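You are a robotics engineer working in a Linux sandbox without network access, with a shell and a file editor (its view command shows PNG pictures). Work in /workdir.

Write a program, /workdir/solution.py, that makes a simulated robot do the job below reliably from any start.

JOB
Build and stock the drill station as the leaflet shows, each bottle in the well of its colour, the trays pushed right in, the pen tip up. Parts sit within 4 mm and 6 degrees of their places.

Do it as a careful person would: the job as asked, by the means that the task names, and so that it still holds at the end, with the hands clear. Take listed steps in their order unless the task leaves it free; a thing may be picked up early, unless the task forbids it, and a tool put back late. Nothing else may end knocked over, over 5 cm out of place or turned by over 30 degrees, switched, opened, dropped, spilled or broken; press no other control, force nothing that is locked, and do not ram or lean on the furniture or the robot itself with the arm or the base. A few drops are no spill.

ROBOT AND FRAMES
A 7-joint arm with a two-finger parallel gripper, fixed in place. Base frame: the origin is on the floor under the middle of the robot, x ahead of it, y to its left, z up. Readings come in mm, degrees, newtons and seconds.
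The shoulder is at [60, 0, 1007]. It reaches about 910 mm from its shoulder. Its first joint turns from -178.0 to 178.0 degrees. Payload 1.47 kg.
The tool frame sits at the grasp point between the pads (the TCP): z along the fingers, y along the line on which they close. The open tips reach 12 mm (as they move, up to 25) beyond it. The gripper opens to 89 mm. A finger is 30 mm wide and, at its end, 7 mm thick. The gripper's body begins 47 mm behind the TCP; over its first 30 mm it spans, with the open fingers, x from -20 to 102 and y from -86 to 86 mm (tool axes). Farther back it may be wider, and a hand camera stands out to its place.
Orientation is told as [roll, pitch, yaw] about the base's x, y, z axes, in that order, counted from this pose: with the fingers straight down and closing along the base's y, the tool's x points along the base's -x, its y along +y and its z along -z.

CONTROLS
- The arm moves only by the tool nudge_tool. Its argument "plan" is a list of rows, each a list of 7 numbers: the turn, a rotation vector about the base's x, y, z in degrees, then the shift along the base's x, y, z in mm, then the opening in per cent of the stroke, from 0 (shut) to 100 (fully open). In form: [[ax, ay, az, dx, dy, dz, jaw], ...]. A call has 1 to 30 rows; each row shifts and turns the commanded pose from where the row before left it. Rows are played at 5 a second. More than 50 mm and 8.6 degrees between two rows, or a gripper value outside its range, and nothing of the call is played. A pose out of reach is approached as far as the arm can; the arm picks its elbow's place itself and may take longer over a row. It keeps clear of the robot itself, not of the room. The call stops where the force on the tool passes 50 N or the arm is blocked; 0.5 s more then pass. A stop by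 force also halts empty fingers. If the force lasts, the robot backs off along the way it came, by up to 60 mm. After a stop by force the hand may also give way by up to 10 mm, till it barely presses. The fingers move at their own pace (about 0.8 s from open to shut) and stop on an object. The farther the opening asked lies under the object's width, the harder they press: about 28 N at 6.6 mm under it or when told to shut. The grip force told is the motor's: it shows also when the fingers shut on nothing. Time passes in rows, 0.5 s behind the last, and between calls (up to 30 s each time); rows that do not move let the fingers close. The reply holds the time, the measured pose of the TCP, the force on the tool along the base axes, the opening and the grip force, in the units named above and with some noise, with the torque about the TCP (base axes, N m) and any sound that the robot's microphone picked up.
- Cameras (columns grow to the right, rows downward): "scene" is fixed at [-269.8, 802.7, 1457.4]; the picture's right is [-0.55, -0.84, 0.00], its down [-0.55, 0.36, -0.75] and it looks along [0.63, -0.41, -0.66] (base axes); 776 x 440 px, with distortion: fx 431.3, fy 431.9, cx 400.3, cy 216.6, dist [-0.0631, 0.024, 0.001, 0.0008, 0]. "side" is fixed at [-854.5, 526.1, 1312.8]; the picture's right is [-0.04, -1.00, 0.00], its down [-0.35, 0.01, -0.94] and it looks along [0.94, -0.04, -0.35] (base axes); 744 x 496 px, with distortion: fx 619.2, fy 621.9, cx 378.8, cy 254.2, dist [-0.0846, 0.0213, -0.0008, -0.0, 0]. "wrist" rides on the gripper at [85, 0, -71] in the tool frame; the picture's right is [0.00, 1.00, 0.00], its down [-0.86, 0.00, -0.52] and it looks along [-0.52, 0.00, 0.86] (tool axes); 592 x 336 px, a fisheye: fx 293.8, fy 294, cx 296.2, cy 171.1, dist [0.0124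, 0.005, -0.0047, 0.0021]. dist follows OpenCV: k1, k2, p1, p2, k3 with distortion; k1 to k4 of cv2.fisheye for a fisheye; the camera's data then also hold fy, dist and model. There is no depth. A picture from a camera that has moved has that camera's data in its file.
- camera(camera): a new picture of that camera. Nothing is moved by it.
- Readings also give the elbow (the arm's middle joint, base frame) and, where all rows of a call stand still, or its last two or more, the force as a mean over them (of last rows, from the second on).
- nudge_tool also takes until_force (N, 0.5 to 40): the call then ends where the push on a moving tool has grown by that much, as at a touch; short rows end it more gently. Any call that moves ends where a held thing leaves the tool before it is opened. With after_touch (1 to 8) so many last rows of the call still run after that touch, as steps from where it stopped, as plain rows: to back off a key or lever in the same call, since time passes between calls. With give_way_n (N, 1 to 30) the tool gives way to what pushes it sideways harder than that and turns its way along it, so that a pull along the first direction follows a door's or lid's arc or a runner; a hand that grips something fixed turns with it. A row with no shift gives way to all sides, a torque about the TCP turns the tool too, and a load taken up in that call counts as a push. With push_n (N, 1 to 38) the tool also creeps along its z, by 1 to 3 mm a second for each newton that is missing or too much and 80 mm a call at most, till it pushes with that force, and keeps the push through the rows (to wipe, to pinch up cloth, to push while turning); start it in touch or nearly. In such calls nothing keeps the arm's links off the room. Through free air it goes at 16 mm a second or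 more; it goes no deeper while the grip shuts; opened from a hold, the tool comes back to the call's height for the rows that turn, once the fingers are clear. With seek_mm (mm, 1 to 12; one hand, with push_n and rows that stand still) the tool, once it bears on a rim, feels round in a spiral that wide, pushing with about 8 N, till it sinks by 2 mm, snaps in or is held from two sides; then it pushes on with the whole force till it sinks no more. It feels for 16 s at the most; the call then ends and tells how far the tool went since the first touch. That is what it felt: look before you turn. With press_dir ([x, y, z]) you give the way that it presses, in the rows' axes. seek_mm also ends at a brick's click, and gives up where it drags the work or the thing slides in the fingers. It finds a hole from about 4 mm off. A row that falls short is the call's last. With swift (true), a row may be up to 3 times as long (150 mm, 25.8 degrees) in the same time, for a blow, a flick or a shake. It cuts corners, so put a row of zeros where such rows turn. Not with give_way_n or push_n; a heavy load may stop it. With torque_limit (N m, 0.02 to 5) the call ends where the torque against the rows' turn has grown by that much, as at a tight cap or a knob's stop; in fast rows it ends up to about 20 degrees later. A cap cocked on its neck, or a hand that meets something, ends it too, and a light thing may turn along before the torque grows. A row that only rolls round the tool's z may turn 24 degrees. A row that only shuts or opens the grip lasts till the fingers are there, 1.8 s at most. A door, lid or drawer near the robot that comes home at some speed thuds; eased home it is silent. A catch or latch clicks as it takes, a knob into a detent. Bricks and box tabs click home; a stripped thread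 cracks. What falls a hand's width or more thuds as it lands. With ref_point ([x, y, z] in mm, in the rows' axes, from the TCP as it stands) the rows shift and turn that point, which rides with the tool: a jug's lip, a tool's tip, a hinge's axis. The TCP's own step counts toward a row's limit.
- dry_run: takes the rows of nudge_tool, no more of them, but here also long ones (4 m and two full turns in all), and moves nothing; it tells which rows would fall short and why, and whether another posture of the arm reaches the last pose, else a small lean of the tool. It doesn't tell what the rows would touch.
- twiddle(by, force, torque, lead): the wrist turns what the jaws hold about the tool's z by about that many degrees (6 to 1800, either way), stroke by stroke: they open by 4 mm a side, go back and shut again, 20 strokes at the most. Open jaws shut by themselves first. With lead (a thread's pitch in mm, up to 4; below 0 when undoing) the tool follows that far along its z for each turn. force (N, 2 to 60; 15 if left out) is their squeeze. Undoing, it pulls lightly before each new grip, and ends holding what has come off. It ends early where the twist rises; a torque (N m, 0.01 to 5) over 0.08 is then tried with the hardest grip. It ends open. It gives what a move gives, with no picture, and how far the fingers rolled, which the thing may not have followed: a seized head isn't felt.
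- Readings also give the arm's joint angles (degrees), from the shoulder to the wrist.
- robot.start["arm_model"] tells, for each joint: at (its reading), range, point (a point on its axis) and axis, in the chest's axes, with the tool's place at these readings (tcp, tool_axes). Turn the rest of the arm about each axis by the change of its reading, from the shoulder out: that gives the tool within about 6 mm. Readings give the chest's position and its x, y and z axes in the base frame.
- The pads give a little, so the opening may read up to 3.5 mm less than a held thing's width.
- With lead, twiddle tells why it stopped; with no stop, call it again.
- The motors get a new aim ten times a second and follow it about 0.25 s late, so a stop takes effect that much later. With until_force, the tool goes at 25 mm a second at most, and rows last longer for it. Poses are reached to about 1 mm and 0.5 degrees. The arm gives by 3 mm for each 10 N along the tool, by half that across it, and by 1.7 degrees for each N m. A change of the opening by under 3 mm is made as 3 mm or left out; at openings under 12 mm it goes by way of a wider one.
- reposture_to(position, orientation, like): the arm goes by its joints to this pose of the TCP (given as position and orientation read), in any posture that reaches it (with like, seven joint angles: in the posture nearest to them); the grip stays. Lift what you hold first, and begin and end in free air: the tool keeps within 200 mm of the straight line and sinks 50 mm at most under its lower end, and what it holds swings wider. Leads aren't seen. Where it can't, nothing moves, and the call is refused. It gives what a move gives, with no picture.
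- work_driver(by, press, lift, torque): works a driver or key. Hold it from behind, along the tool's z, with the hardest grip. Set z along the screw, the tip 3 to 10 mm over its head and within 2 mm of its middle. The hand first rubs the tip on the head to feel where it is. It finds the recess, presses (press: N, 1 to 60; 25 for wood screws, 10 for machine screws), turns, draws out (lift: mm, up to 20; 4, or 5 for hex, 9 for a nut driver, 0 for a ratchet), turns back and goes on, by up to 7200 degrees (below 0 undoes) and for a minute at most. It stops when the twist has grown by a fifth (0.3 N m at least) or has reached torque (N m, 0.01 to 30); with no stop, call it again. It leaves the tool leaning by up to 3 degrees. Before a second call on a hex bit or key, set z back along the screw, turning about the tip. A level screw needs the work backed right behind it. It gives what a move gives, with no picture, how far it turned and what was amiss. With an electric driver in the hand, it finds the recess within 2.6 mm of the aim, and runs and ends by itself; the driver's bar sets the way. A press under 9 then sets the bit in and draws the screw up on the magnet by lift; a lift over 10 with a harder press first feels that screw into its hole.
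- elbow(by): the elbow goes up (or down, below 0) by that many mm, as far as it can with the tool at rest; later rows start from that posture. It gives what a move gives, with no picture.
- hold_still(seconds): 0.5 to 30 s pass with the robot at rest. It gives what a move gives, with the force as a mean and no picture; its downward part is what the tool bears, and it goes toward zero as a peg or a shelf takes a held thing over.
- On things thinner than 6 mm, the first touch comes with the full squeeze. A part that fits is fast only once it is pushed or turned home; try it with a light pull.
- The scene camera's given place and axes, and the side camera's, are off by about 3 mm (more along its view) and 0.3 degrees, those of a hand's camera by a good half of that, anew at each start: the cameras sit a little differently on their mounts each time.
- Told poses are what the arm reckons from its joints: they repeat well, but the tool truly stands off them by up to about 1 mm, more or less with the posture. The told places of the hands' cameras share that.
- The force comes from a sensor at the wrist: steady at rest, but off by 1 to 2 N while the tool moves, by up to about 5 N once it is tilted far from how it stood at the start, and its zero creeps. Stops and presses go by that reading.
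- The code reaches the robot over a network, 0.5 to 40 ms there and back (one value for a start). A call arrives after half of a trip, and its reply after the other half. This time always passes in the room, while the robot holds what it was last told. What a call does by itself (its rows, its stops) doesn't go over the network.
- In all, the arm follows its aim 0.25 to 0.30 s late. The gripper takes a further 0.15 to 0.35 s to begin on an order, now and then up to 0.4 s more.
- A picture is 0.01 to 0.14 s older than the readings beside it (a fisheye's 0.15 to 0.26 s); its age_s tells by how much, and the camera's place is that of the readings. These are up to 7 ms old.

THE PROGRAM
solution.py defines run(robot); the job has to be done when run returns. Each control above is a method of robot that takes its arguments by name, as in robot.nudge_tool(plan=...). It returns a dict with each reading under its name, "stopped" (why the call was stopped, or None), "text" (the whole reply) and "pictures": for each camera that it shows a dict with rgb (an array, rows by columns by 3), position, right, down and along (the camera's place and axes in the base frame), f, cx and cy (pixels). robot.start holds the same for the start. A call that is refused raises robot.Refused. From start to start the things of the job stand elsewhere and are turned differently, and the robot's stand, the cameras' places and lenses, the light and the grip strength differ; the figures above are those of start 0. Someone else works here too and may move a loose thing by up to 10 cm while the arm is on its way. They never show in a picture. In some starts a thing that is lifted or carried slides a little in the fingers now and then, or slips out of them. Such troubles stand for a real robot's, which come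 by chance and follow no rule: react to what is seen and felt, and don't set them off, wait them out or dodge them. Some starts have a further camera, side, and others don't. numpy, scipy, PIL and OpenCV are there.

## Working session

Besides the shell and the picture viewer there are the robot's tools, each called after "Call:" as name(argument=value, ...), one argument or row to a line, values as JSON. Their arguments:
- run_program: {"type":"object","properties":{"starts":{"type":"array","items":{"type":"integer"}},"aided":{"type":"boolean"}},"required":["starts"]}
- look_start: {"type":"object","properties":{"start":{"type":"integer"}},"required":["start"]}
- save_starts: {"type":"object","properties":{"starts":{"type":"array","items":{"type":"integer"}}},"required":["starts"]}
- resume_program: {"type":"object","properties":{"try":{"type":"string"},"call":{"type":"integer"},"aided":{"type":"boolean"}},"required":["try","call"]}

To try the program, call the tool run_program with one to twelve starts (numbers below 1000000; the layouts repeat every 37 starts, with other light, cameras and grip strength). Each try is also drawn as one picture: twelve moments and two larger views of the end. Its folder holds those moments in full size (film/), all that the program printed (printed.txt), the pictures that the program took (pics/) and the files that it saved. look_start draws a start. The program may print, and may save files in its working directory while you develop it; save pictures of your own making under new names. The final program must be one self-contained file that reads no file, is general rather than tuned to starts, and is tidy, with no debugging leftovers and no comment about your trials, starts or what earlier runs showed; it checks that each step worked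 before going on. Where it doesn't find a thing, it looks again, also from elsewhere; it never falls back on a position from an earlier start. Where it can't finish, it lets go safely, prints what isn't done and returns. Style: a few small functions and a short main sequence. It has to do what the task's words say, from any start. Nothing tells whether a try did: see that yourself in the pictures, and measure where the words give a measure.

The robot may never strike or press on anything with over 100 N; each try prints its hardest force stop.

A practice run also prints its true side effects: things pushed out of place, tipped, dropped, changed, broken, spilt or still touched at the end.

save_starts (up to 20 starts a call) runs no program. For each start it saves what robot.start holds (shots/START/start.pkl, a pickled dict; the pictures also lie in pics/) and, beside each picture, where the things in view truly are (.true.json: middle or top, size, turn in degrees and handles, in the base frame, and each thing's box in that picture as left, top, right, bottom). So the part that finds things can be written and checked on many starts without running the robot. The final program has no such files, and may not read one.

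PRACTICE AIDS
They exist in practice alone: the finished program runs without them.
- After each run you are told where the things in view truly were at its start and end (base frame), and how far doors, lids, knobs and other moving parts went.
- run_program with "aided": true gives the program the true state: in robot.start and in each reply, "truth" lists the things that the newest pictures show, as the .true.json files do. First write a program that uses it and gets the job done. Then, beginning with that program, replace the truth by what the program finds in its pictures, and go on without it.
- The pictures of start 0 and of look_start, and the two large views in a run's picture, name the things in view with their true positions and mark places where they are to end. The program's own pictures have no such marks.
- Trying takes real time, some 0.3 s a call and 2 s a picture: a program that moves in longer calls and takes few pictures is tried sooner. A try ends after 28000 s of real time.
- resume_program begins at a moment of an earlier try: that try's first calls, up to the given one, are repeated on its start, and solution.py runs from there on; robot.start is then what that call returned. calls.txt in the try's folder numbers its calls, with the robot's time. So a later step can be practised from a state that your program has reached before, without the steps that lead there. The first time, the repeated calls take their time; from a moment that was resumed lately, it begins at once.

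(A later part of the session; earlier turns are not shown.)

```bash
cd /workdir && cat src/c_see.py src/d_arm.py
```

```text
# ---------------------------------------------------------------- seeing

# hue, how far it may stray, least and most saturation
COLOURS = {"red": (0, 9, 0.4, 1), "orange": (23, 7, 0.5, 1), "yellow": (52, 14, 0.42, 1), "green": (128, 20, 0.2, 1),
           "teal": (177, 18, 0.15, 1), "blue": (227, 18, 0.22, 1), "purple": (280, 20, 0.2, 1),
           "pink": (339, 20, 0.17, 0.56), "wood": (36, 12, 0.2, 1), "wax": (6, 11, 0.3, 1)}
BLURS = (3, 3, 2, 2, 1.5, 1.5, 1, 1)
CHANCE = np.random.default_rng(0)


class View:
    """One picture with its camera."""

    def __init__(self, picture, hand=()):
        self.lens, self.hand = picture, list(hand)
        self.rgb = cv2.GaussianBlur(picture["rgb"].astype(np.float32), (0, 0), 0.7)
        self.tones = 150 * np.log(self.rgb + 50)     # edges in the shade count as much as those in the light
        self.told = shift(*picture["position"])
        self.told[:3, :3] = np.transpose([picture[axis] for axis in ("right", "down", "along")])
        self.correct(np.eye(4), np.ones(3))

    def correct(self, mount, balance):
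        """Takes in how the camera truly sits on its mount, and its colour cast."""
        self.pose, self.balance, self.likeness = self.told @ mount, balance, {}

    def project(self, points, pose=None):
        x, y, z = np.moveaxis(carry(inv(self.pose if pose is None else pose), points), -1, 0)
        k, radius = self.lens["dist"], np.hypot(x, y) + 1e-9
        if self.lens["model"] == "fisheye":
            off = np.arctan2(radius, z)
            scale = off * np.polyval([*k[::-1], 1], off ** 2) / radius
        else:
            z = np.maximum(z, radius / 2)
            scale = np.polyval([k[4], k[1], k[0], 1], (radius / z) ** 2) / z
        return np.stack([self.lens["f"] * x * scale + self.lens["cx"],
                         self.lens["fy"] * y * scale + self.lens["cy"]], -1)

    def contains(self, pixels):
        margin = np.minimum(pixels, np.array(self.rgb.shape[1::-1]) - 1 - pixels)
        return (margin.min(-1) > 3) & (margin.sum(-1) > 30)

    @cached_property
    def edges(self):
        """The picture's edges, their directions as doubled angles, blurred less and less."""
        slope = (cv2.Sobel(self.tones, -1, 1, 0) + 1j * cv2.Sobel(self.tones, -1, 0, 1)) / 8
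        field = (slope ** 2).sum(2) / ((abs(slope) ** 2).sum(2) + 100)
        return [cv2.GaussianBlur(np.float32(np.dstack([field.real, field.imag])), (0, 0), blur) for blur in BLURS]

    def colour(self, name):
        """How well each pixel has the colour, from 0 to 1."""
        if name not in self.likeness:
            hue, saturation, value = cv2.split(cv2.cvtColor(self.rgb * np.float32(self.balance), cv2.COLOR_RGB2HSV))
            if name == "dark":
                match = np.clip((95 - value) / 30, 0, 1)
            elif name == "white":
                match = np.clip((value - 110) / 40, 0, 1) * np.clip((0.25 - saturation) / 0.1, 0, 1)
            else:
                middle, stray, least, most = COLOURS[name]
                stray = stray * np.clip(60 / (value + 1), 1, 2.5)       # hues are unsure in the shade
                match = (np.clip(2.5 - 2 * abs((hue - middle + 180) % 360 - 180) / stray, 0, 1)
                         * np.clip(np.minimum(saturation - least, most - saturation) / 0.1 + 0.5, 0, 1))
            self.likeness[name] = match
        return self.likeness[name]


def sample(image, pixels):
    pixels = np.float32(pixels)
    return cv2.remap(image, pixels[..., 0], pixels[..., 1], cv2.INTER_LINEAR, borderMode=cv2.BORDER_REPLICATE)


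def hidden(eye, points, solids):
    """Which points have one of the (solid, pose) between them and the eye."""
    rays, found = unit(points - eye), np.zeros(len(points), bool)
    for solid, pose in solids:
        near = norm(np.cross(rays, carry(pose, solid.centre) - eye), axis=1) < solid.radius
        if near.any():
            into = inv(pose)
            found[near] |= solid.crossing(carry(into, eye), carry(into, points[near])) < 1
    return found


def outline(part, pose, eye):
    """Points on the outlines that the part shows to the eye: place, tangent and which piece."""
    eye, pieces = carry(inv(pose), eye), part.solids + part.marks
    rows = []
    for index, piece in enumerate(pieces):
        chosen = piece.showing(eye, pose[2, :3]) & (piece.plain > 0)
        points, tangents = piece.points[chosen], piece.tangents[chosen]
        shown = piece.window.crossing(eye, points) < 1 if piece.window else np.ones(len(points), bool)
        for solid in part.solids[bool(piece.window):]:
            merges = solid is not piece and solid.colour and (solid.colour, solid.plain) == (piece.colour, piece.plain)
            shown &= solid.crossing(eye, points) >= (np.inf if merges else 1)
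        rows.append(np.c_[points, tangents, np.full(len(points), index)][shown])
    rows = np.vstack(rows)
    return rows[:, :3], rows[:, 3:6], rows[:, 6].astype(int)


class Trace:
    """A part's outline in one view, matched to the edges found within reach (pixels) of it."""

    def __init__(self, view, part, pose, scene, reach):
        eye, self.view, self.pieces = view.pose[:3, 3], view, part.solids + part.marks
        points, tangents, index = outline(part, pose, eye)
        pixels = view.project(carry(pose, points))
        keep = view.contains(pixels)
        keep[keep] = ~hidden(eye, carry(pose, points[keep]), view.hand + scene)
        self.points, self.index, self.pixels = points[keep], index[keep], pixels[keep]
        along = unit(view.project(carry(pose, self.points + 0.1 * tangents[keep])) - self.pixels)
        centres = view.project(carry(pose, np.array([piece.centre for piece in self.pieces])))
        across = along[:, ::-1] * [-1, 1]
        self.outward = across * np.sign(((self.pixels - centres[self.index]) * across).sum(1, keepdims=True))
        self.grain = np.maximum(0.6 * view.lens["f"] / norm(carry(pose, self.points) - eye, axis=1), 1)
        self.plain = np.array([piece.plain for piece in self.pieces])[self.index]
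        self.offset, self.strength = self.search(along, reach) if keep.any() else (np.zeros(0),) * 2
        self.weight = self.strength * self.plain

    def search(self, along, reach):
        steps = np.arange(-reach - 1, reach + 1.1, 0.5)
        outward, along = (way[:, None] * self.grain[:, None, None] for way in (self.outward, along))
        line = self.pixels[:, None] + steps[:, None] * outward
        left, right = (sample(self.view.tones, line + side * along) for side in (-0.7, 0.7))
        across = norm((left + right)[:, 2:] - (left + right)[:, :-2], axis=2) / 2
        askew = norm(left - right, axis=2)[:, 1:-1] / 1.4
        before, middle, after = across[:, :-2], across[:, 1:-1], across[:, 2:]
        peak = (middle >= before) & (middle > after) & (middle > 3) & (askew[:, 1:-1] < 0.6 * middle)
        merit = peak * np.sqrt(middle) * np.exp(-0.5 * (steps[2:-2] / reach) ** 2)
        best = np.arange(len(merit)), merit.argmax(1)
        bend = np.minimum(before[best] - 2 * middle[best] + after[best], -1e-6)
        fine = np.clip((before[best] - after[best]) / bend / 4, -0.25, 0.25)
        return steps[2:-2][best[1]] + fine, peak[best] * np.minimum(middle[best] / 10, 1)

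    def errors(self, pose, camera=None):
        moved = self.view.project(carry(pose, self.points), camera) - self.pixels
        return (moved * self.outward).sum(1) / self.grain - self.offset

    def support(self):
        """For each point, from 0 to 1: an edge lies right there, with the right colour inside."""
        support = np.sqrt(self.strength) * np.clip(2 - abs(self.offset) / 0.7, 0, 1)
        inside = (self.pixels - 1.8 * self.grain[:, None] * self.outward)[None]
        for index in set(self.index):
            if self.pieces[index].colour:
                match = sample(self.view.colour(self.pieces[index].colour), inside)[0]
                support = np.where(self.index == index, support * (0.2 + 0.8 * match), support)
        return support


first_of, score_of = itemgetter(0), itemgetter(1)


def robust_step(errors, weight, values, spread, scale):
    """One robust least-squares step on values that are expected within spread of zero."""
    now = errors(values)
    slopes = np.transpose([(errors(values + 0.01 * step) - now) / 0.01 for step in np.eye(len(values))])
    prior, change = (2 / np.array(spread)) ** 2, np.zeros(len(values))
    for _ in range(6):
        trust = weight / (1 + ((now + slopes @ change) / scale) ** 2)
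        change = -np.linalg.solve(slopes.T @ (trust[:, None] * slopes) + np.diag(prior),
                                  slopes.T @ (trust * now) + prior * values)
    return values + change


def fit(part, guess, views, scene, spread, pivot=None, reaches=(5, 3, 2, 1.5)):
    """Draws the part's outline onto the pictures' edges; returns the pose and how well it agrees.

    spread tells how far it may shift along and turn about the pivot's axes.
    """
    pivot = shift(*carry(guess, part.middle)) if pivot is None else pivot
    relative, values = inv(pivot) @ guess, np.zeros(6)

    def errors(step):
        pose = pivot @ twist(step) @ relative
        return np.concatenate([trace.errors(pose) for trace in traces])

    for reach in reaches:
        traces = [Trace(view, part, pivot @ twist(values) @ relative, scene, reach) for view in views]
        weight = np.concatenate([trace.weight for trace in traces])
        values = robust_step(errors, weight, values, spread, reach / 4)
    pose = pivot @ twist(values) @ relative
    return pose, agreement(part, pose, views, scene)


def grope(part, guess, views, scene):
    """Betters a rough guess by trying many poses round it, in a cloud that closes in on the best."""
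    pivot = shift(*carry(guess, part.middle))
    traces = [trace for view in views if len((trace := Trace(view, part, guess, scene, 1)).points)]
    middle, spread = np.zeros(6), np.diag([6, 6, 6, 8, 8, 8]) ** 2
    for stage in range(len(BLURS)):
        steps = CHANCE.multivariate_normal(middle, spread, 500)
        turns, merits = Rotation.from_rotvec(steps[:, 3:], degrees=True).as_matrix(), np.zeros(len(steps))
        for trace in traces:
            every = slice(None, None, 1 + len(trace.points) // 70)
            points = carry(inv(pivot) @ guess, trace.points[every]) @ turns.transpose(0, 2, 1) + steps[:, None, :3]
            found = sample(trace.view.edges[stage], trace.view.project(carry(pivot, points))) @ [1, -1j]
            merits += (found * (trace.outward[every] @ [1, 1j]) ** 2).real @ trace.plain[every]
        best = steps[np.argsort(-merits)[:25]]
        middle, spread = best.mean(0), 1.3 * np.cov(best.T)
    return pivot @ twist(middle) @ inv(pivot) @ guess


def best_fit(part, guesses, views, scene, spread, enough):
    """The best fit from several guesses, which are tried till one agrees well enough."""
    best = None, -1.0
    for guess in guesses:
        best = max(best, fit(part, guess, views, scene, spread), key=score_of)
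        if best[1] > enough:
            break
    return best


def around(pose, radius):
    return [pose] + [pose @ shift(x, y) for x, y in circle(radius, count=6)]


def settle(part, guess, views, scene, spread, margin, reaches=(5, 3, 2, 1.5)):
    """Fits a part at rest: level, unless it agrees better by a margin when it is let lie askew."""
    level = fit(part, guess, views, scene, (*spread, 0.01, 0.01, 15), reaches=reaches)
    askew = fit(part, level[0], views, scene, (10, 10, 10, 15, 15, 15), reaches=reaches)
    return askew if askew[1] > level[1] + margin and 3 < angle(askew[0][2, :3], level[0][2, :3]) < 25 else level


def agreement(part, pose, views, scene):
    traces = [Trace(view, part, pose, scene, 1.5) for view in views]
    return sum(trace.support() @ trace.plain for trace in traces) / max(sum(trace.plain.sum() for trace in traces), 20)


def silhouette(view, solids, grow):
    mask = np.zeros(view.rgb.shape[:2], np.uint8)
    for solid, pose in solids:
        cv2.fillConvexPoly(mask, cv2.convexHull(np.int32(view.project(carry(pose, solid.probes)).round())), 1)
    return cv2.dilate(mask, None, iterations=grow) > 0


def overspill(part, pose, view):
    """How much of the part's colour shows just outside its outline, from 0 to 1."""
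    solids, colour = part.placed(pose), part.solids[0].colour
    fringe = silhouette(view, solids, 7) & ~silhouette(view, solids, 2) & ~silhouette(view, view.hand, 6)
    return view.colour(colour)[fringe].mean() if colour and fringe.any() else 0.0


def evidence(views, points, colours):
    """Edge directions (as doubled angles) and colours that the views show on a level grid."""
    edges, seen = np.zeros(points.shape[:2], np.complex64), np.zeros(points.shape[:2], np.float32)
    tints = {colour: np.zeros_like(seen) for colour in colours}
    for view in views:
        pixels, eye = view.project(points), view.pose[:3, 3]
        coarse = points[::4, ::4]
        covered = hidden(eye, coarse.reshape(-1, 3), view.hand).reshape(coarse.shape[:2])
        covered = cv2.resize(np.float32(covered), seen.shape[::-1]) > 0
        weight = np.float32((view.contains(pixels) & ~covered) * unit(eye - points)[..., 2].clip(0) ** 2)
        image = cv2.GaussianBlur(sample(view.rgb, pixels), (0, 0), 0.6)
        slope = (cv2.Sobel(image, -1, 1, 0) + 1j * cv2.Sobel(image, -1, 0, 1)) / 8
        edges += weight * (slope ** 2).sum(2) / ((abs(slope) ** 2).sum(2) + 60)
        for colour in colours:
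            tints[colour] += weight * sample(view.colour(colour), pixels)
        seen += weight
    return edges / (seen + 0.3), {colour: tint / (seen + 0.3) for colour, tint in tints.items()}


def candidates(part, rest, views, area, size, cell):
    """Poses of a resting part within a level area (its frame and half sizes), the likeliest first."""
    pieces, rest = part.solids + part.marks, shift(*-carry(rest, part.middle)[:2]) @ rest
    points, tangents, index = outline(part, rest, np.array([0, 0, 1e5]))
    every = slice(None, None, 1 + len(points) // 120)
    points, tangents, index = carry(rest, points[every]), tangents[every] @ rest[:3, :3].T, index[every]
    places, normals = points[:, :2] @ [1, 1j], tangents[:, :2] @ [1j, -1]
    inward = carry(rest, np.array([pieces[i].centre for i in index]))[:, :2] @ [1, 1j] - places
    normals = -normals * np.sign((normals * inward.conj()).real)
    rim = int(abs(places).max() / cell) + 4
    xs, ys = (cell * np.arange(-int(half / cell) - rim, int(half / cell) + rim + 1) for half in size)
    levels = points[:, 2].max() - 4 * cell * np.round((points[:, 2].max() - points[:, 2]) / (4 * cell))
    colours = {piece.colour for piece in pieces} - {None, "wood", "dark"}
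    maps = {z: evidence(views, carry(area, np.dstack(np.broadcast_arrays(xs, ys[:, None], z))), colours)
            for z in set(levels)}

    def window(image, at):
        column, row = rim + round(at.real / cell), rim + round(at.imag / cell)
        return image[row:row + len(ys) - 2 * rim, column:column + len(xs) - 2 * rim]

    period = part.period if abs(rest[2, 2]) > 0.99 else 360
    best = heading = np.zeros((len(ys) - 2 * rim, len(xs) - 2 * rim), np.float32)
    for yaw in np.arange(0, max(period, 1), np.degrees(1.6 / rim)):
        spin, score = np.exp(1j * np.radians(yaw)), np.zeros_like(best)
        for at, normal, z, i in zip(places * spin, normals * spin, levels, index):
            edges, tints = maps[z]
            score += (window(edges, at) * np.complex64(normal.conj() ** 2)).real
            if pieces[i].colour in tints:
                tint = tints[pieces[i].colour]
                score += window(tint, at - 1.5 * cell * normal) - 0.7 * window(tint, at + 2.5 * cell * normal)
        heading, best = np.where(score > best, yaw, heading), np.maximum(score, best)
    rows, columns = np.nonzero((best == cv2.dilate(best, np.ones((5, 5)))) & (best > 0))
    order = np.argsort(-best[rows, columns])[:40]
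    return [area @ shift(xs[rim + c], ys[rim + r]) @ turn(z=heading[r, c]) @ rest
            for r, c in zip(rows[order], columns[order])]


def calibrate(base, views):
    """Measures the base's pose, and the hand camera's seat on its mount, from several views of the base."""
    start, values, traces = base.pose, np.zeros(12), []
    for view in views:
        pose, _ = best_fit(base, around(start, 6) + around(start, 12)[1:], [view], [], (20, 20, 10, 1, 1, 3), 0.85)
        traces.append(Trace(view, base, pose, [], 1.5))

    def errors(step):
        pose, mount = start @ twist(step[:6]), twist(step[6:])
        return np.concatenate([trace.errors(pose, trace.view.told @ mount) for trace in traces])

    weight = np.concatenate([trace.weight for trace in traces])
    for scale in (8, 4, 2):
        values = robust_step(errors, weight, values, [30, 30, 30, 0.01, 0.01, 30] + [3] * 3 + [0.17] * 3, scale)
    return start @ twist(values[:6]), twist(values[6:])


def colour_cast(base, views):
    """The gains that turn the base's plain middle grey."""
    spots = carry(base.pose, np.c_[circle(18, 0, TOWER_Y), np.zeros(24)])
    grey = np.mean([sample(view.rgb, view.project(spots)[None])[0] for view in views], (0, 1))
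    return grey.mean() / grey


# ---------------------------------------------------------------- the arm

STROKE = 89.0
CAMERA = np.array([85.0, 0.0, -71.0])
GAZE = unit(np.array([-0.4, 0.0, 0.92]))    # the middle of what the fingers leave free of the picture
LINK = box(span(96), span(96), span(96))
MARGINS = (9, 9, 9, 2, 9, 9, 9)             # how far each joint is to keep from the ends of its range


@lru_cache(maxsize=None)
def hand_solids(opening):
    """The fingers (six solids), the gripper's body, the camera and the wrist in the tool frame."""
    pad, tip = opening / 2, tip_reach(opening)
    profiles = [[(0, 0), (7, 0), (7, -10), (0, -10)], [(0, -10), (7, -10), (13, -16), (13, -36), (0, -36)],
                [(0, -36), (14, -36), (48, -62), (48, -76), (0, -76)]]
    fingers = [Solid([(x, side * (pad + y), tip + z) for y, z in profile for x in span(30)])
               for profile in profiles for side in (-1, 1)]
    body = Solid([(x * half, y, z) for half, z in ((25, -44), (40, -100), (43, -250))
                  for x, y in product((-1, 1), span(100))])
    camera = Solid(carry(shift(96, 0, -82) @ turn(y=-31), box(span(44), span(46), span(44)).corners))
    return fingers + [body, box((-60, -30), span(40), (-125, -73)), box((24, 90), span(36), (-105, -60)), camera]


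def hand_at(tool, opening):
    return [(solid, tool) for solid in hand_solids(round(min(max(opening, 0), STROKE)))]


class Arm:
    """The robot's controls, its last readings and its kinematics."""

    def __init__(self, robot):
        model, chest = robot.start["arm_model"], np.array(robot.start["chest position"])
        self.robot, self.jaw = robot, STROKE
        self.zero, self.limits = np.array(model["at"]), np.array(model["range"])
        self.pivots, self.axes = np.array(model["point"]) + chest, unit(np.array(model["axis"]))
        self.end = shift(*(model["tcp"] + chest))
        self.end[:3, :3] = Rotation.from_matrix(np.transpose(model["tool_axes"])).as_matrix()
        self.shoulder = self.pivots[1]
        self.note(robot.start)

    def note(self, reply, aim=None):
        """Takes in a reply; aim is the pose that the call was to end at."""
        self.tool = shift(*reply["position"])
        self.tool[:3, :3] = Rotation.from_euler("xyz", reply["orientation"], degrees=True).as_matrix() @ DOWN[:3, :3]
        self.joints, self.opening = np.array(reply["joint angles"]), reply["gripper_width"]
        stopped = reply.get("stopped")
        arrived = aim is not None and not stopped and norm(aim[:3, 3] - self.tool[:3, 3]) < 8
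        self.aim = aim if arrived else self.tool
        return stopped

    def forward(self, joints):
        """The tool's pose, and a point on each joint's axis and its direction."""
        moved, pivots, axes = np.eye(4), [], []
        for pivot, axis, degrees in zip(self.pivots, self.axes, joints - self.zero):
            pivots.append(carry(moved, pivot))
            axes.append(moved[:3, :3] @ axis)
            link = turn(*axis * degrees)
            link[:3, 3] = pivot - link[:3, :3] @ pivot
            moved = moved @ link
        return moved @ self.end, np.array(pivots), np.array(axes)

    def bearing(self, point):
        return np.degrees(np.arctan2(*(point - self.shoulder)[1::-1]))

    def roll(self, tool):
        """About where the last joint stands at this pose when the elbow is up."""
        upright = turn(z=-self.bearing(tool[:3, 3])) @ tool
        return -np.degrees(np.arctan2(upright[1, 0] + upright[0, 1], upright[0, 0] - upright[1, 1]))

    def postures(self, tool):
        """First guesses for solve: the elbow up with the wrist straight, or flipped over either way."""
        roll = self.roll(tool)
        wrists = [(0, 55, roll)] + [(flip, -30, (roll - flip + 180) % 360 - 180) for flip in (140, -140)]
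        wrists += [(0, 55, -np.sign(roll) * 170)] * bool(abs(roll) > 160)
        return [np.array([self.bearing(tool[:3, 3]), 15, 0, 110, *wrist]) for wrist in wrists]

    def within_reach(self, tool):
        return norm(carry(tool, np.array([0, 0, -247])) - self.shoulder) < 715

    def follow(self, tools, joints):
        """The postures in which the arm passes through these poses, or None."""
        track = [joints]
        for tool in tools:
            track.append(self.solve(tool, track[-1]))
            if track[-1] is None:
                return None
        return track[1:]

    def solve(self, tool, joints):
        """Joint angles for a pose near the given ones, well within the arm's ranges and reach, or None."""
        low, high = self.limits.T
        for count in range(40):
            now, pivots, axes = self.forward(joints)
            offset, rotation = difference(now, tool)
            error = np.r_[offset / 300, np.radians(rotation)]
            slopes = np.vstack([np.cross(axes, now[:3, 3] - pivots).T / 300, axes.T])
            relief = np.radians(np.clip(joints, low + 32, high - 32) - joints) * (count < 25)
            step = relief + slopes.T @ np.linalg.solve(slopes @ slopes.T + 1e-4 * np.eye(6), error - slopes @ relief)
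            if abs(error).max() < 1e-3 and abs(step).max() < 0.01:
                if abs(joints[0] - self.bearing(pivots[5])) > 90:       # the same posture with the shoulder turned round
                    joints = np.r_[joints[0] % 360 - 180, -joints[1], joints[2] % 360 - 180, joints[3:]]
                easy = norm(pivots[5] - self.shoulder) < 640 and pivots[3, 2] > self.shoulder[2]
                return joints if easy and (np.minimum(joints - low, high - joints) > MARGINS).all() else None
            joints = joints + np.degrees(step) * min(1, 0.4 / abs(step).max())
        return None

    def strain(self, joints):
        """A cost that grows as the arm nears the ends of its ranges and of its reach, or stretches its wrist."""
        slack = np.minimum(joints - self.limits[:, 0], self.limits[:, 1] - joints)
        reach = norm(self.forward(joints)[1][5] - self.shoulder)
        shortfalls = np.r_[45 - slack, reach - 590, 18 - abs(joints[5])]
        return shortfalls.clip(0).sum() / 10 + abs(joints[4]) / 100

    def links(self, joints):
        pivots = self.forward(joints)[1]
        return [(LINK, shift(*(pivots[5] + share * (pivots[3] - pivots[5])))) for share in (0, 0.3)]

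    def swing(self, joints, tool=None, halvings=4):
        """Goes by the joints to a posture. A step that the robot refuses is made in halves, a short one straight."""
        tool = self.forward(joints)[0] if tool is None else tool
        orientation = Rotation.from_matrix((tool @ DOWN)[:3, :3]).as_euler("xyz", degrees=True)
        try:
            return self.note(self.robot.reposture_to(position=tool[:3, 3].tolist(), orientation=orientation.tolist(),
                                                     like=joints.tolist()), tool)
        except self.robot.Refused:
            if abs(joints - self.joints).max() < 12:
                return self.glide(tool)
            if not halvings:
                raise Barred("the robot finds no way to a posture") from None
            return self.swing((self.joints + joints) / 2, None, halvings - 1) or self.swing(joints, tool, halvings - 1)

    def nudge(self, count, aim, offset=(0, 0, 0), rotation=(0, 0, 0), **options):
        row = [*np.divide(rotation, count).tolist(), *np.divide(offset, count).tolist(), 100 * self.jaw / STROKE]
        return self.note(self.robot.nudge_tool(plan=[row] * count, **options), aim)

    def glide(self, tool, stride=25.0, **options):
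        """Goes straight to a pose, stride mm a row; tells why it stopped short, if it did."""
        offset, rotation = difference(self.aim, tool)
        count = min(int(max(norm(offset) / stride, norm(rotation) / 6)) + 1, 30)
        return self.nudge(count, tool, offset, rotation, **options)

    def advance(self, offset, stride=25.0, **options):
        return self.glide(shift(*offset) @ self.aim, stride, **options)

    def rest(self):
        """Waits till the arm stands still."""
        for _ in range(6):
            before = self.tool
            self.nudge(1, self.aim)
            if norm(self.tool[:3, 3] - before[:3, 3]) < 0.5:
                return

    def align(self, tool):
        """Goes to a pose and works off what the joints fall short of it."""
        self.glide(tool)
        if norm(self.tool[:3, 3] - tool[:3, 3]) > 1.5:
            self.rest()
        for _ in range(3):
            offset, rotation = difference(self.tool, self.aim)
            if norm(offset) > 0.6:
                self.nudge(1, self.aim, 0.7 * offset, 0.5 * rotation)

    def grip(self, opening):
        self.jaw = min(opening, STROKE)
        self.nudge(1, self.aim)
```

```bash
cd /workdir && cat src/e_bench.py src/f_plan.py
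```

```text
# ---------------------------------------------------------------- the bench: what is where

SURE, SEEN, CONFIRMED = 0.62, 0.42, 0.24    # the agreement that ends a search; counts as found; as still there
TABLE_DROP = 267.0                      # about how far the table lies under the shoulder
TABLE = box(span(2400), span(2400), (-200, 0))
WALLS = [box(span(200, end * 700), span(1600), (0, 800)) for end in (-1, 1)]     # the table may end at a wall
COLUMN = turned([(60, -600), (60, 60)])
UP = np.array([0.0, 0.0, 1.0])
# where on the table to look (from the base's middle), from how far, and the hand's spin and lean
SURVEY_LOOKS = (((-330, -30, 390, 0, 15), (-400, -40, 330, 70, 10), (340, -10, 400, 0, 15), (390, -40, 340, -70, 10),
                 (290, 50, 330, 0, 25)),
                ((-300, 60, 420, 40, 25), (-330, -130, 380, -30, 10), (330, -130, 380, 30, 10), (330, 80, 400, -40, 25)))
# the same from where a part was lost, with the half width of the area to search
SEARCH_LOOKS = ((150, ((0, 0, 300, 80, 0), (0, 0, 320, 0, 35), (0, 0, 300, -80, 0))),
                (250, ((0, 100, 380, 0, 35), (0, -100, 380, 0, 0))),
                (420, ((-230, 0, 400, 0, 20), (230, 0, 400, 0, 20), (-230, 0, 350, 60, 5), (230, 0, 350, -60, 5))))


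class Bench:
    """The arm, and what it knows of the things on the table."""

    def __init__(self, robot):
        self.arm, self.base, self.rack = Arm(robot), base_part(), rack_part()
        self.things, self.mount, self.balance = [self.base], np.eye(4), np.ones(3)
        self.held = self.hold = None    # the part in the fingers and its pose in the tool frame
        self.fitted = []                # the parts that are in their seats
        self.shunned = []               # the room that the wrist was bound for when the arm met something

    @property
    def table(self):
        return self.base.pose @ shift(z=-BASE_HEIGHT)

    @property
    def headroom(self):
        """How high loose things stand over the table; any of them may have been moved."""
        loose = [thing for thing in self.things if thing.grips and not thing.slots and thing not in self.fitted]
        return MAT + 2 + max((np.ptp(thing.corners[:, 2]) for thing in loose), default=50)

    def scene(self, *without):
        return [piece for thing in self.things if thing.pose is not None and thing not in without + (self.held,)
                for piece in thing.placed()]

    def obstacles(self, *without, headroom=0.0):
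        square = self.table
        if self.rack.pose is not None:  # it stands squarer on the table than the base does
            square[:3, :3] = self.rack.pose[:3, :3]
        room = [(TABLE, self.table @ shift(z=headroom)), (COLUMN, shift(*self.arm.shoulder))]
        return self.scene(*without) + room + [(wall, square) for wall in WALLS] + self.shunned

    def load(self, tool):
        return self.held.placed(tool @ self.hold) if self.held else []

    def snap(self):
        self.arm.rest()                 # the picture lags behind the arm
        picture = self.arm.robot.camera(camera="wrist")["pictures"]["wrist"]
        view = View(picture, hand_at(self.arm.tool, self.arm.opening)[:6])
        view.correct(self.mount, self.balance)
        return view

    def route(self, end):
        """Postures that lead to the end clear of everything, the arm raised no more than need be."""
        arm, obstacles = self.arm, self.obstacles(headroom=self.headroom)

        def room(joints):
            tool = arm.forward(joints)[0]
            return clearance(hand_at(tool, arm.opening) + arm.links(joints) + self.load(tool), obstacles)

        def free(a, b):
            count = int(abs(b - a) @ [0.5, 0.5, 0.3, 0.4, 0.2, 0.2, 0.1]) + 3
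            return all(room(joints) > margin for joints in np.linspace(a, b, count)[1:])

        def strides(a, b):              # a load goes in short steps, so that it is not flung if it slips
            offset, rotation = difference(arm.forward(a)[0], arm.forward(b)[0])
            return max(abs(b - a)[[0, 4, 5]].max() / 75, max(norm(offset) / 40, norm(rotation) / 25) * bool(self.held))

        def craned(joints, share):
            crane = np.r_[arm.bearing(arm.forward(joints)[1][5]), -5, 0, 80, joints[4:]]
            return joints + share * (crane - joints)

        def lifted(joints, share):
            higher = arm.solve(shift(z=200 * share) @ arm.forward(joints)[0], joints)
            return craned(joints, share) if higher is None else higher

        def ways():
            yield []
            for share, raised in product((0.15, 0.3, 0.5, 0.75, 1), (lifted, craned)):
                yield [raised((start + end) / 2, share)]
                yield [raised(start, share), raised(end, share)]

        start = arm.joints
        margin = min(15, room(start) - 3, room(end) - 3)
        for way in ways():
            legs = list(zip([start] + way, way + [end]))
            if all(free(*leg) for leg in legs):
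                return [joints for a, b in legs for joints in np.linspace(a, b, 2 + int(strides(a, b)))[1:]]
        raise Barred("no free way")

    def swing(self, joints, tool=None):
        stopped = self.arm.swing(joints, tool)
        self.check_load(stopped)
        if stopped:
            self.shunned += self.arm.links(joints)[:1]
        self.check(stopped)

    def travel(self, tool, joints):
        """Goes to a posture; where the way is barred, straight up first and straight down at the end."""
        arm = self.arm
        for lift in (0, 80, 160):
            high = shift(z=lift) @ tool
            end = arm.solve(high, joints) if lift else None
            try:
                for via in self.route(joints if end is None else end)[:-1]:
                    self.swing(via)
                if end is None:
                    return self.swing(joints, tool)
                self.swing(end, high)
                return self.check(arm.glide(tool))
            except Barred:
                self.check(arm.advance(80 * UP * (arm.tool[2, 3] < arm.shoulder[2] + 100)))
        self.shunned = []
        raise Setback("the arm finds no way")

    def check_load(self, stopped=None):
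        if self.held and stopped:
            self.arm.grip(0)            # fingers that have lost their load take a moment to shut
        if self.held and self.arm.opening < 2.5:
            raise Setback(f"the {self.held.name} slipped out of the fingers")

    def check(self, stopped):
        """Raises if the load is gone or a move in free air was stopped."""
        self.check_load(stopped)
        if stopped:
            raise Setback(f"a move was stopped: {stopped}")

    def look(self, point, distance, spin=0, lean=20):
        """Views of a point: one, or none if it is out of reach. Spin 0 has the base's length across the picture."""
        arm = self.arm
        bearing, heading = arm.bearing(point), np.degrees(np.arctan2(*self.base.pose[1::-1, 1]))
        for tilt in sorted(range(0, 56, 5), key=lambda tilt: abs(tilt - lean)):
            tool = turn(z=bearing) @ turn(y=-tilt) @ turn(z=heading - bearing + spin + 180) @ DOWN
            tool[:3, 3] = point - tool[:3, :3] @ (CAMERA + distance * GAZE)
            joints = arm.solve(tool, arm.postures(tool)[0])
            if joints is not None and clearance(hand_at(tool, STROKE) + arm.links(joints),
                                                self.obstacles(headroom=self.headroom)) > 20:
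                self.travel(tool, joints)
                if not self.held and arm.jaw < STROKE:
                    arm.grip(STROKE)
                return [self.snap()]
        return []

    def vacant(self, part, pose, *hollow):
        """Tells whether the other things leave the part room at this pose. It may reach into the base's hollows."""
        sunk = any(solid.gap(carry(inv(at) @ pose, part.middle)[None]) < 0 for solid, at in self.scene(part)[:1])
        return not sunk and clearance(part.placed(pose), self.scene(part, self.base, *hollow)) > -2.5

    def credit(self, part, pose, views):
        """The most that a lost part's agreement counts for: it has to show twice, and to be possible."""
        local, middle = inv(self.base.pose) @ pose, carry(pose, part.middle)
        socketed = local[2, 2] > 0.97 and any(norm(local[:2, 3] - mark.centre[:2]) < 8 for mark in self.base.marks)
        if not socketed and clearance(part.placed(pose), self.base.placed()) < -4:
            return 0.0
        if sum(norm(middle - mirage) < 15 for mirage in part.mirages) > 1:
            return 0.0
        return sorted(agreement(part, pose, [view], self.scene(part)) for view in views)[-2:][0] + 0.2

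    def likeliest(self, part, guesses, views, spread, *hollow):
        """The best fit from guesses that are off by up to spread, and how well it agrees."""
        scene, reaches = self.scene(part), (5, 3, 2, 1.5) if spread[0] < 25 else (10, 6, 4, 2)
        found = [settle(part, guess, views, scene, spread, 0.04, reaches) for guess in guesses]
        found += [settle(part, part.end_for_end(pose), views, scene, spread, 0.04, reaches)
                  for pose, _ in sorted(found, key=score_of)[-2:]]
        found = [(pose, score if part.last_seen is None else min(score, self.credit(part, pose, views)))
                 for pose, score in found if score > SEEN and self.vacant(part, pose, *hollow)]
        return max(found + [(None, 0)], key=score_of)

    def guesses(self, part, rests, views, area, size, cell, count):
        for rest in rests:
            poses = candidates(part, rest, views, area, size, cell)
            yield from islice((pose for pose in poses if self.vacant(part, pose)), count)

    def grounded(self, part, pose, views):
        """The pose refitted at the height of the table or a mat, if it is about there."""
        height = carry(inv(self.table) @ pose, part.corners)[:, 2].min()
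        above = min(height, height - MAT, key=abs)
        if above > 4:
            return pose
        return fit(part, shift(z=-above) @ pose, views, self.scene(part), (8, 8, 0.01, 0.01, 0.01, 5))[0]

    def search(self, part, views, area, size, cell=2.0):
        """Finds a part in the rack or within an area of the table; its pose is None if it is not seen there."""
        slots = [] if self.rack.pose is None else [self.rack.pose @ shift(end * slot) @ turn(z=spin)
                                                   for slot in part.slots for end in (-1, 1) for spin in (0, 180)]
        slots = [slot for slot in slots if self.vacant(part, slot, self.rack)]
        pose, score = self.likeliest(part, slots, views, (10, 10, 0.5), self.rack)
        if score > SEEN:
            part.berth = part.pose = pose
            return True
        guesses = self.guesses(part, part.rests, views, area, size, cell, int(2 * cell))
        pose, score = self.likeliest(part, guesses, views, [5 * cell] * 3)
        if score < SURE and part.last_seen is not None and len(views) > 1:
            rough = chain(self.guesses(part, part.tumbles(), views, area, size, 3.0, 1), part.jolts() * 2)
            guesses = [grope(part, guess, views, self.scene(part)) for guess in rough]
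            askew, better = self.likeliest(part, guesses, views, (5, 5, 5), self.rack)
            if better > max(score, SEEN) + 0.08:
                pose, score = askew, better
        part.pose = None if score < SEEN else self.grounded(part, pose, views) if cell < 4 else pose
        return part.pose is not None


def measure_base(bench):
    """Measures the base and the hand camera from close by; returns the views, or none if the base is not there."""
    base = bench.base
    views = [view for how in ((330, 0, 20), (270, 90, 0), (270, -90, 0), (260, 0, 0))
             for view in bench.look(base.pose[:3, 3], *how)]
    if len(views) < 2:
        return []
    base.pose, _ = fit(base, base.pose, views[:1], [], (30, 30, 10, 0.01, 0.01, 10), reaches=(12, 8, 5))
    base.pose, mount = calibrate(base, views)
    for view in views:
        view.correct(mount, np.ones(3))
    if agreement(base, base.pose, views, []) < 0.6:
        return []
    bench.mount, bench.balance = mount, colour_cast(base, views)
    for view in views:
        view.correct(bench.mount, bench.balance)
    return views


def find_base(bench, views):
    """Finds the base in these views or, failing that, by looking round; returns close views of it."""
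    base, foot = bench.base, shift(*bench.arm.shoulder) @ shift(z=-TABLE_DROP)
    for bearing in (30, -10, 70, 30):
        if bench.search(base, views, foot @ shift(400), (450, 800), cell=4.0):
            close = measure_base(bench)
            if close:
                return close
        base.pose = foot @ turn(z=bearing) @ shift(450, 0, BASE_HEIGHT) @ turn(z=-90)
        views = [view for view in views if view.hand] + bench.look(base.pose[:3, 3], 450)
    raise Setback("the base was not found")


def survey(bench, parts):
    """Finds the base, the leaflet behind it, and the rack and the parts on both sides of it."""
    first = [View(picture) for picture in bench.arm.robot.start["pictures"].values()]
    views, leaflet = find_base(bench, first), leaflet_part()
    fixed = [view for view in first if view.lens["model"] != "fisheye"]
    for view in fixed:
        view.correct(np.eye(4), colour_cast(bench.base, [view]))
    things = sorted([bench.rack] + parts, key=lambda thing: -thing.solids[0].radius)
    bench.things += [leaflet] + things
    bench.search(leaflet, fixed + views, bench.table @ shift(0, 280), (450, 200), cell=6.0)
    for looks in SURVEY_LOOKS:
        views += [view for x, y, *how in looks for view in bench.look(carry(bench.table, np.array([x, y, 0])), *how)]
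        missing = [thing for thing in things if thing.pose is None]
        if all([bench.search(thing, views, bench.table @ shift(0, -40), (620, 240)) for thing in missing]):
            return


def track_base(bench, views, lost=False):
    """Brings the base's pose, and that of all that stands in it, up to date; tells whether it was seen."""
    base, before = bench.base, bench.base.pose
    scene, guesses = bench.scene(base) + bench.load(bench.arm.tool), around(before, 6)
    if lost:
        scene, guesses = [], candidates(base, base.rests[0], views, bench.table, (130, 130), 3)[:6]
    pose, score = best_fit(base, guesses, views, scene, (4, 4, 0.3, 0.01, 0.01, 2), 0.6)
    if score > SEEN:
        for thing in bench.fitted + [base]:
            thing.pose = pose @ inv(before) @ thing.pose
    return score > SEEN


def look_round(bench, part, near):
    """Searches for a part near a point, and then further off."""
    views, area = [], shift(*near[:2] - bench.table[:2, 3]) @ bench.table
    for size, looks in SEARCH_LOOKS:
        views += [view for x, y, *how in looks for view in bench.look(carry(area, np.array([x, y, 0])), *how)]
        if views and bench.search(part, views, area, (size, min(size, 320))):
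            return True
    return False


def find_again(bench, part):
    """Looks for a part whose place is not known; one that turns up far from where it was lost gets a closer look."""
    near = bench.table[:3, 3] if part.last_seen is None else part.last_seen
    if not look_round(bench, part, near):
        print(f"the {part.name} was not found")
        return False
    found = carry(part.pose, part.middle)
    return norm((found - near)[:2]) < 110 or look_round(bench, part.lose(), found)


# ---------------------------------------------------------------- choosing how to take a part

@dataclass(eq=False)
class Seat:
    """Where a part is to go, in the station's frame."""
    pose: np.ndarray
    depth: float                # how far it slides in
    way_out: tuple = (0, 0, 1)
    ride: float = 0.0           # how high over its seat it slides
    final: bool = True          # False where it is only set down

    def short_by(self, distance):
        """The shift, in the station's frame, of a part that still has so far to go."""
        return distance * np.array(self.way_out, float) + (0, 0, self.ride)


@dataclass(eq=False)
class Passage:
    """The hand's way between free air and a part: straight down from the hover, then along the lane."""
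    tool: np.ndarray
    hover: np.ndarray
    postures: list              # (cost, joints at the hover), the easiest first
    opening: float

    @property
    def rise(self):
        return self.hover[2, 3] - self.tool[2, 3]


class Plan:
    """A grip with its two passages; goal is the seat's pose, or one that is alike."""

    def __init__(self, grip, seat, taking, placing, goal):
        self.grip, self.seat, self.taking, self.placing, self.goal = grip, seat, taking, placing, goal
        self.cost, self.start, self.end = min(
            ((grip.cost + first + second + abs(start - end) @ [1, 1, 1, 1, 2, 1, 0.5] / 120, start, end)
             for (first, start), (second, end) in product(taking.postures, placing.postures)), key=first_of)


def lean(tool):
    return angle(tool[:3, 2], np.array([0, 0, -1]))


def alike(part, pose):
    """All poses in which the part looks as at this one."""
    return [pose @ turn(z=spin) for spin in range(0, 360, part.period or 15)]


class Planner:
    """Finds ways to move one part while all else stays where it is."""

    def __init__(self, bench, part):
        self.arm, self.part, self.station, self.known = bench.arm, part, bench.base.pose, {}
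        self.scene, self.obstacles = bench.scene(part), bench.obstacles(part)
        self.roomy = self.scene + [(TABLE, bench.table @ shift(z=bench.headroom))]
        self.berth_free = part.berth is not None and bench.vacant(part, part.berth, bench.rack)

    def passage(self, grip, pose, lane=(0, 0, 0), gaps=(8, 4.5)):
        """The way to the part at a pose with this grip, or None. The fingers stand off by the wider gap if they can."""
        key = (np.round(pose @ grip.tool, 2) + 0).tobytes(), grip.width, gaps
            self.known[key] = self.sweep(grip, pose, np.array(lane), gaps)

    def sweep(self, grip, pose, lane, gaps):
        arm, part, tool = self.arm, self.part, pose @ grip.tool
        if not arm.within_reach(tool):
            return None
        wide, narrow = (clearance(hand_at(tool, grip.width + 2 * gap), self.obstacles) for gap in gaps)
        gap, least = (gaps[0], wide) if wide > min(narrow, 4) - 0.5 else (gaps[1], narrow)
        steps = [share * lane for share in np.linspace(0, 1, 1 + int(norm(lane) / 20))[1:]]
        steps += [lane + (0, 0, height) for height in range(12, 220, 12)]
        tools, opening = [tool], grip.width + 2 * gap
        for step in steps:
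            tools.insert(0, shift(*step) @ tool)
            hand = hand_at(tools[0], opening)
            least = min(least, clearance(hand, self.obstacles))
            if least < 0.8:
                return None
            if step[2] > 40 and min(clearance(hand, self.roomy + part.placed(pose)),
                                    clearance(part.placed(shift(*step) @ pose), self.roomy)) > 22:
                break
        cost, postures = lean(tool) / 10 + max(5 - least, 0) + (gaps[0] - gap) / 2, []
        for guess in arm.postures(tool):
            track = arm.follow(tools[:-1:2] + [tool], guess)
            if track and min(clearance(arm.links(joints), self.obstacles) for joints in track) > 0:
                postures.append((cost + max(map(arm.strain, track)), track[0]))
        return Passage(tool, tools[0], sorted(postures, key=first_of), opening) if postures else None

    def promising(self, pairs):
        """Of (pose, grip) pairs, those with the hand from above, the easiest first."""
        def effort(pair):
            tool = pair[0] @ pair[1].tool
            return lean(tool) / 10 + abs(self.arm.roll(tool)) / 90 + pair[1].cost

        return sorted((pair for pair in pairs if lean(pair[0] @ pair[1].tool) < 58), key=effort)

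    def way_in(self, grip, seat):
        """The best (passage, goal) that brings the part, held with this grip, into the seat, or None."""
        lane = self.station[:3, :3] @ seat.short_by(seat.depth + 8) * (seat.ride > 0)
        found = [(self.passage(grip, self.station @ goal, lane, (5, 3)), goal)
                 for goal, _ in self.promising([(goal, grip) for goal in alike(self.part, seat.pose)])]
        return min(filter(first_of, found), key=lambda entry: entry[0].postures[0][0], default=None)

    def best(self, pose, seat, enough):
        """The best of the first few plans that move the part from a pose into a seat, or None."""
        plans = (Plan(grip, seat, taking, *placing)
                 for _, grip in self.promising([(pose, grip) for grip in self.part.grips])
                 if (taking := self.passage(grip, pose)) and (placing := self.way_in(grip, seat)))
        return min(islice(plans, enough), key=lambda plan: plan.cost, default=None)

    def spots(self, rest):
        """Free places before the base where the part could be set down, turned as in this pose."""
        rest = shift(z=-BASE_HEIGHT) @ self.part.resting(rest, MAT - 1 if rest[2, 2] > 0.99 else 0)
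        yaws = sorted(range(-150, 181, 30), key=abs) if self.part.period or abs(rest[2, 2]) < 0.99 else [0]
        for y, yaw in product((-108, -135), yaws):
            poses = [shift(x, y) @ turn(z=yaw) @ rest for x in (30, 0, 60, -30, 90, -60, 120)]
            rooms = [clearance(self.part.placed(self.station @ pose), self.scene) // 5 for pose in poses]
            if max(rooms) > 0:
                yield Seat(poses[np.argmax(rooms)], 0, final=False)

    def stopovers(self):
        """Where the part would rest no less upright than it did: in the rack, or on the table."""
        part = self.part
        if self.berth_free:
            yield Seat(inv(self.station) @ part.berth, TAB, final=False)
        for rest in part.rests[bool(part.slots):]:
            if rest[2, 2] > part.pose[2, 2] - 0.6:
                yield from self.spots(rest)

    def anywhere(self):
        return chain(self.stopovers(), self.spots(self.part.pose))

    def move(self, seat):
        """A plan that leads into the seat, to a stopover from which one does, or at least into the open; or None."""
        pose = self.part.pose
        direct = self.best(pose, seat, 6)
        if direct and direct.cost < 22:
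            return direct
        choices = [(direct.cost, direct)] if direct else []
        for stopover in self.stopovers():
            onward = self.best(self.station @ stopover.pose, seat, 1)
            first = onward and self.best(pose, stopover, 3)
            if first:
                risk = max(-100 - carry(stopover.pose, self.part.middle)[1], 0) / 10     # near the table's edge
                choices.append(((first.cost + onward.cost) / 2 + 10 + risk, first))
        if choices:
            return min(choices, key=first_of)[1]
        return next(filter(None, (self.best(pose, stopover, 3) for stopover in self.anywhere())), None)

    def onward(self, hold, seats):
        """A plan that brings the held part, as it now sits in the fingers, into one of the seats or sets it down."""
        arm = self.arm
        grip, here = Grip(inv(hold), arm.opening), Passage(arm.tool, arm.tool, [(0, arm.joints)], arm.opening)
        for seat in chain(seats, self.anywhere()):
            if placing := self.way_in(grip, seat):
                return Plan(grip, seat, here, *placing)
        raise Setback(f"the {self.part.name} cannot be put down as it is held")

    def rakes(self, way):
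        """Poses of the shut hand for drawing the part this way, behind it or on its top: tool, bite, longest stroke."""
        part, corners = self.part, carry(self.part.pose, self.part.corners)
        top = corners[corners[:, 2] > corners[:, 2].max() - 1.5].mean(0)
        foot = np.r_[carry(part.pose, part.middle / 4)[:2], corners[:, 2].min() + 2]    # near one end, so that it turns
        holds = [(foot, -way, -1.5, 120)]
        holds += [(top - trail * way, UP, 1.2, 40 if part.period else 2 * trail) for trail in (4, 10)]  # round things roll
        for (point, out, bite, longest), tilt, spin in product(holds, (0, 45), range(0, 360, 90)):
            tool = turn(z=self.arm.bearing(top)) @ turn(y=-tilt) @ turn(z=spin) @ DOWN
            tips = carry(tool, np.vstack([finger.corners for finger in hand_solids(0)[:2]]))
            tips = tips[tips[:, 2] < tips[:, 2].min() + 0.5]
            tool = shift(*point - tips[tips @ way < (tips @ way).min() + 3].mean(0)) @ tool
            while clearance(hand_at(tool, 0), part.placed()) < 2:
                tool = shift(*out) @ tool
            yield tool, bite, longest

    def raking(self):
        """The passage, bite and stroke by which the shut fingers best draw the part into the open and within reach."""
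        part, choices = self.part, []
        if part.pose is part.berth:
            raise Setback(f"the fingers cannot get at the {part.name}")

        def room(offset):
            return clearance(part.placed(shift(*offset) @ part.pose), self.scene)

        def merit(offset):
            distance = norm((carry(part.pose, part.middle) + offset - self.arm.shoulder)[:2])
            return min(room(offset), 15) - 0.2 * max(abs(distance - 450) - 100, 0)

        for way in (turn(z=heading)[:3, 0] for heading in range(0, 360, 30)):
            if merit(20 * way) > merit(0 * way) - 1:
                for tool, bite, longest in self.rakes(way):
                    passage = self.passage(Grip(inv(part.pose) @ tool, 0), part.pose, gaps=(0, 0))
                    for stroke in np.linspace(0, longest * way, 7)[1:] if passage else ():
                        hand = hand_at(shift(*stroke) @ tool, 0)
                        if min(room(stroke), clearance(hand, self.scene)) < min(room(0 * way) - 1, 3):
                            break
                        choices.append((merit(stroke) - bite - passage.postures[0][0] / 10, passage, bite, stroke))
        if not choices:
            raise Setback(f"the fingers cannot get at the {part.name}")
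        return max(choices, key=first_of)[1:]
```

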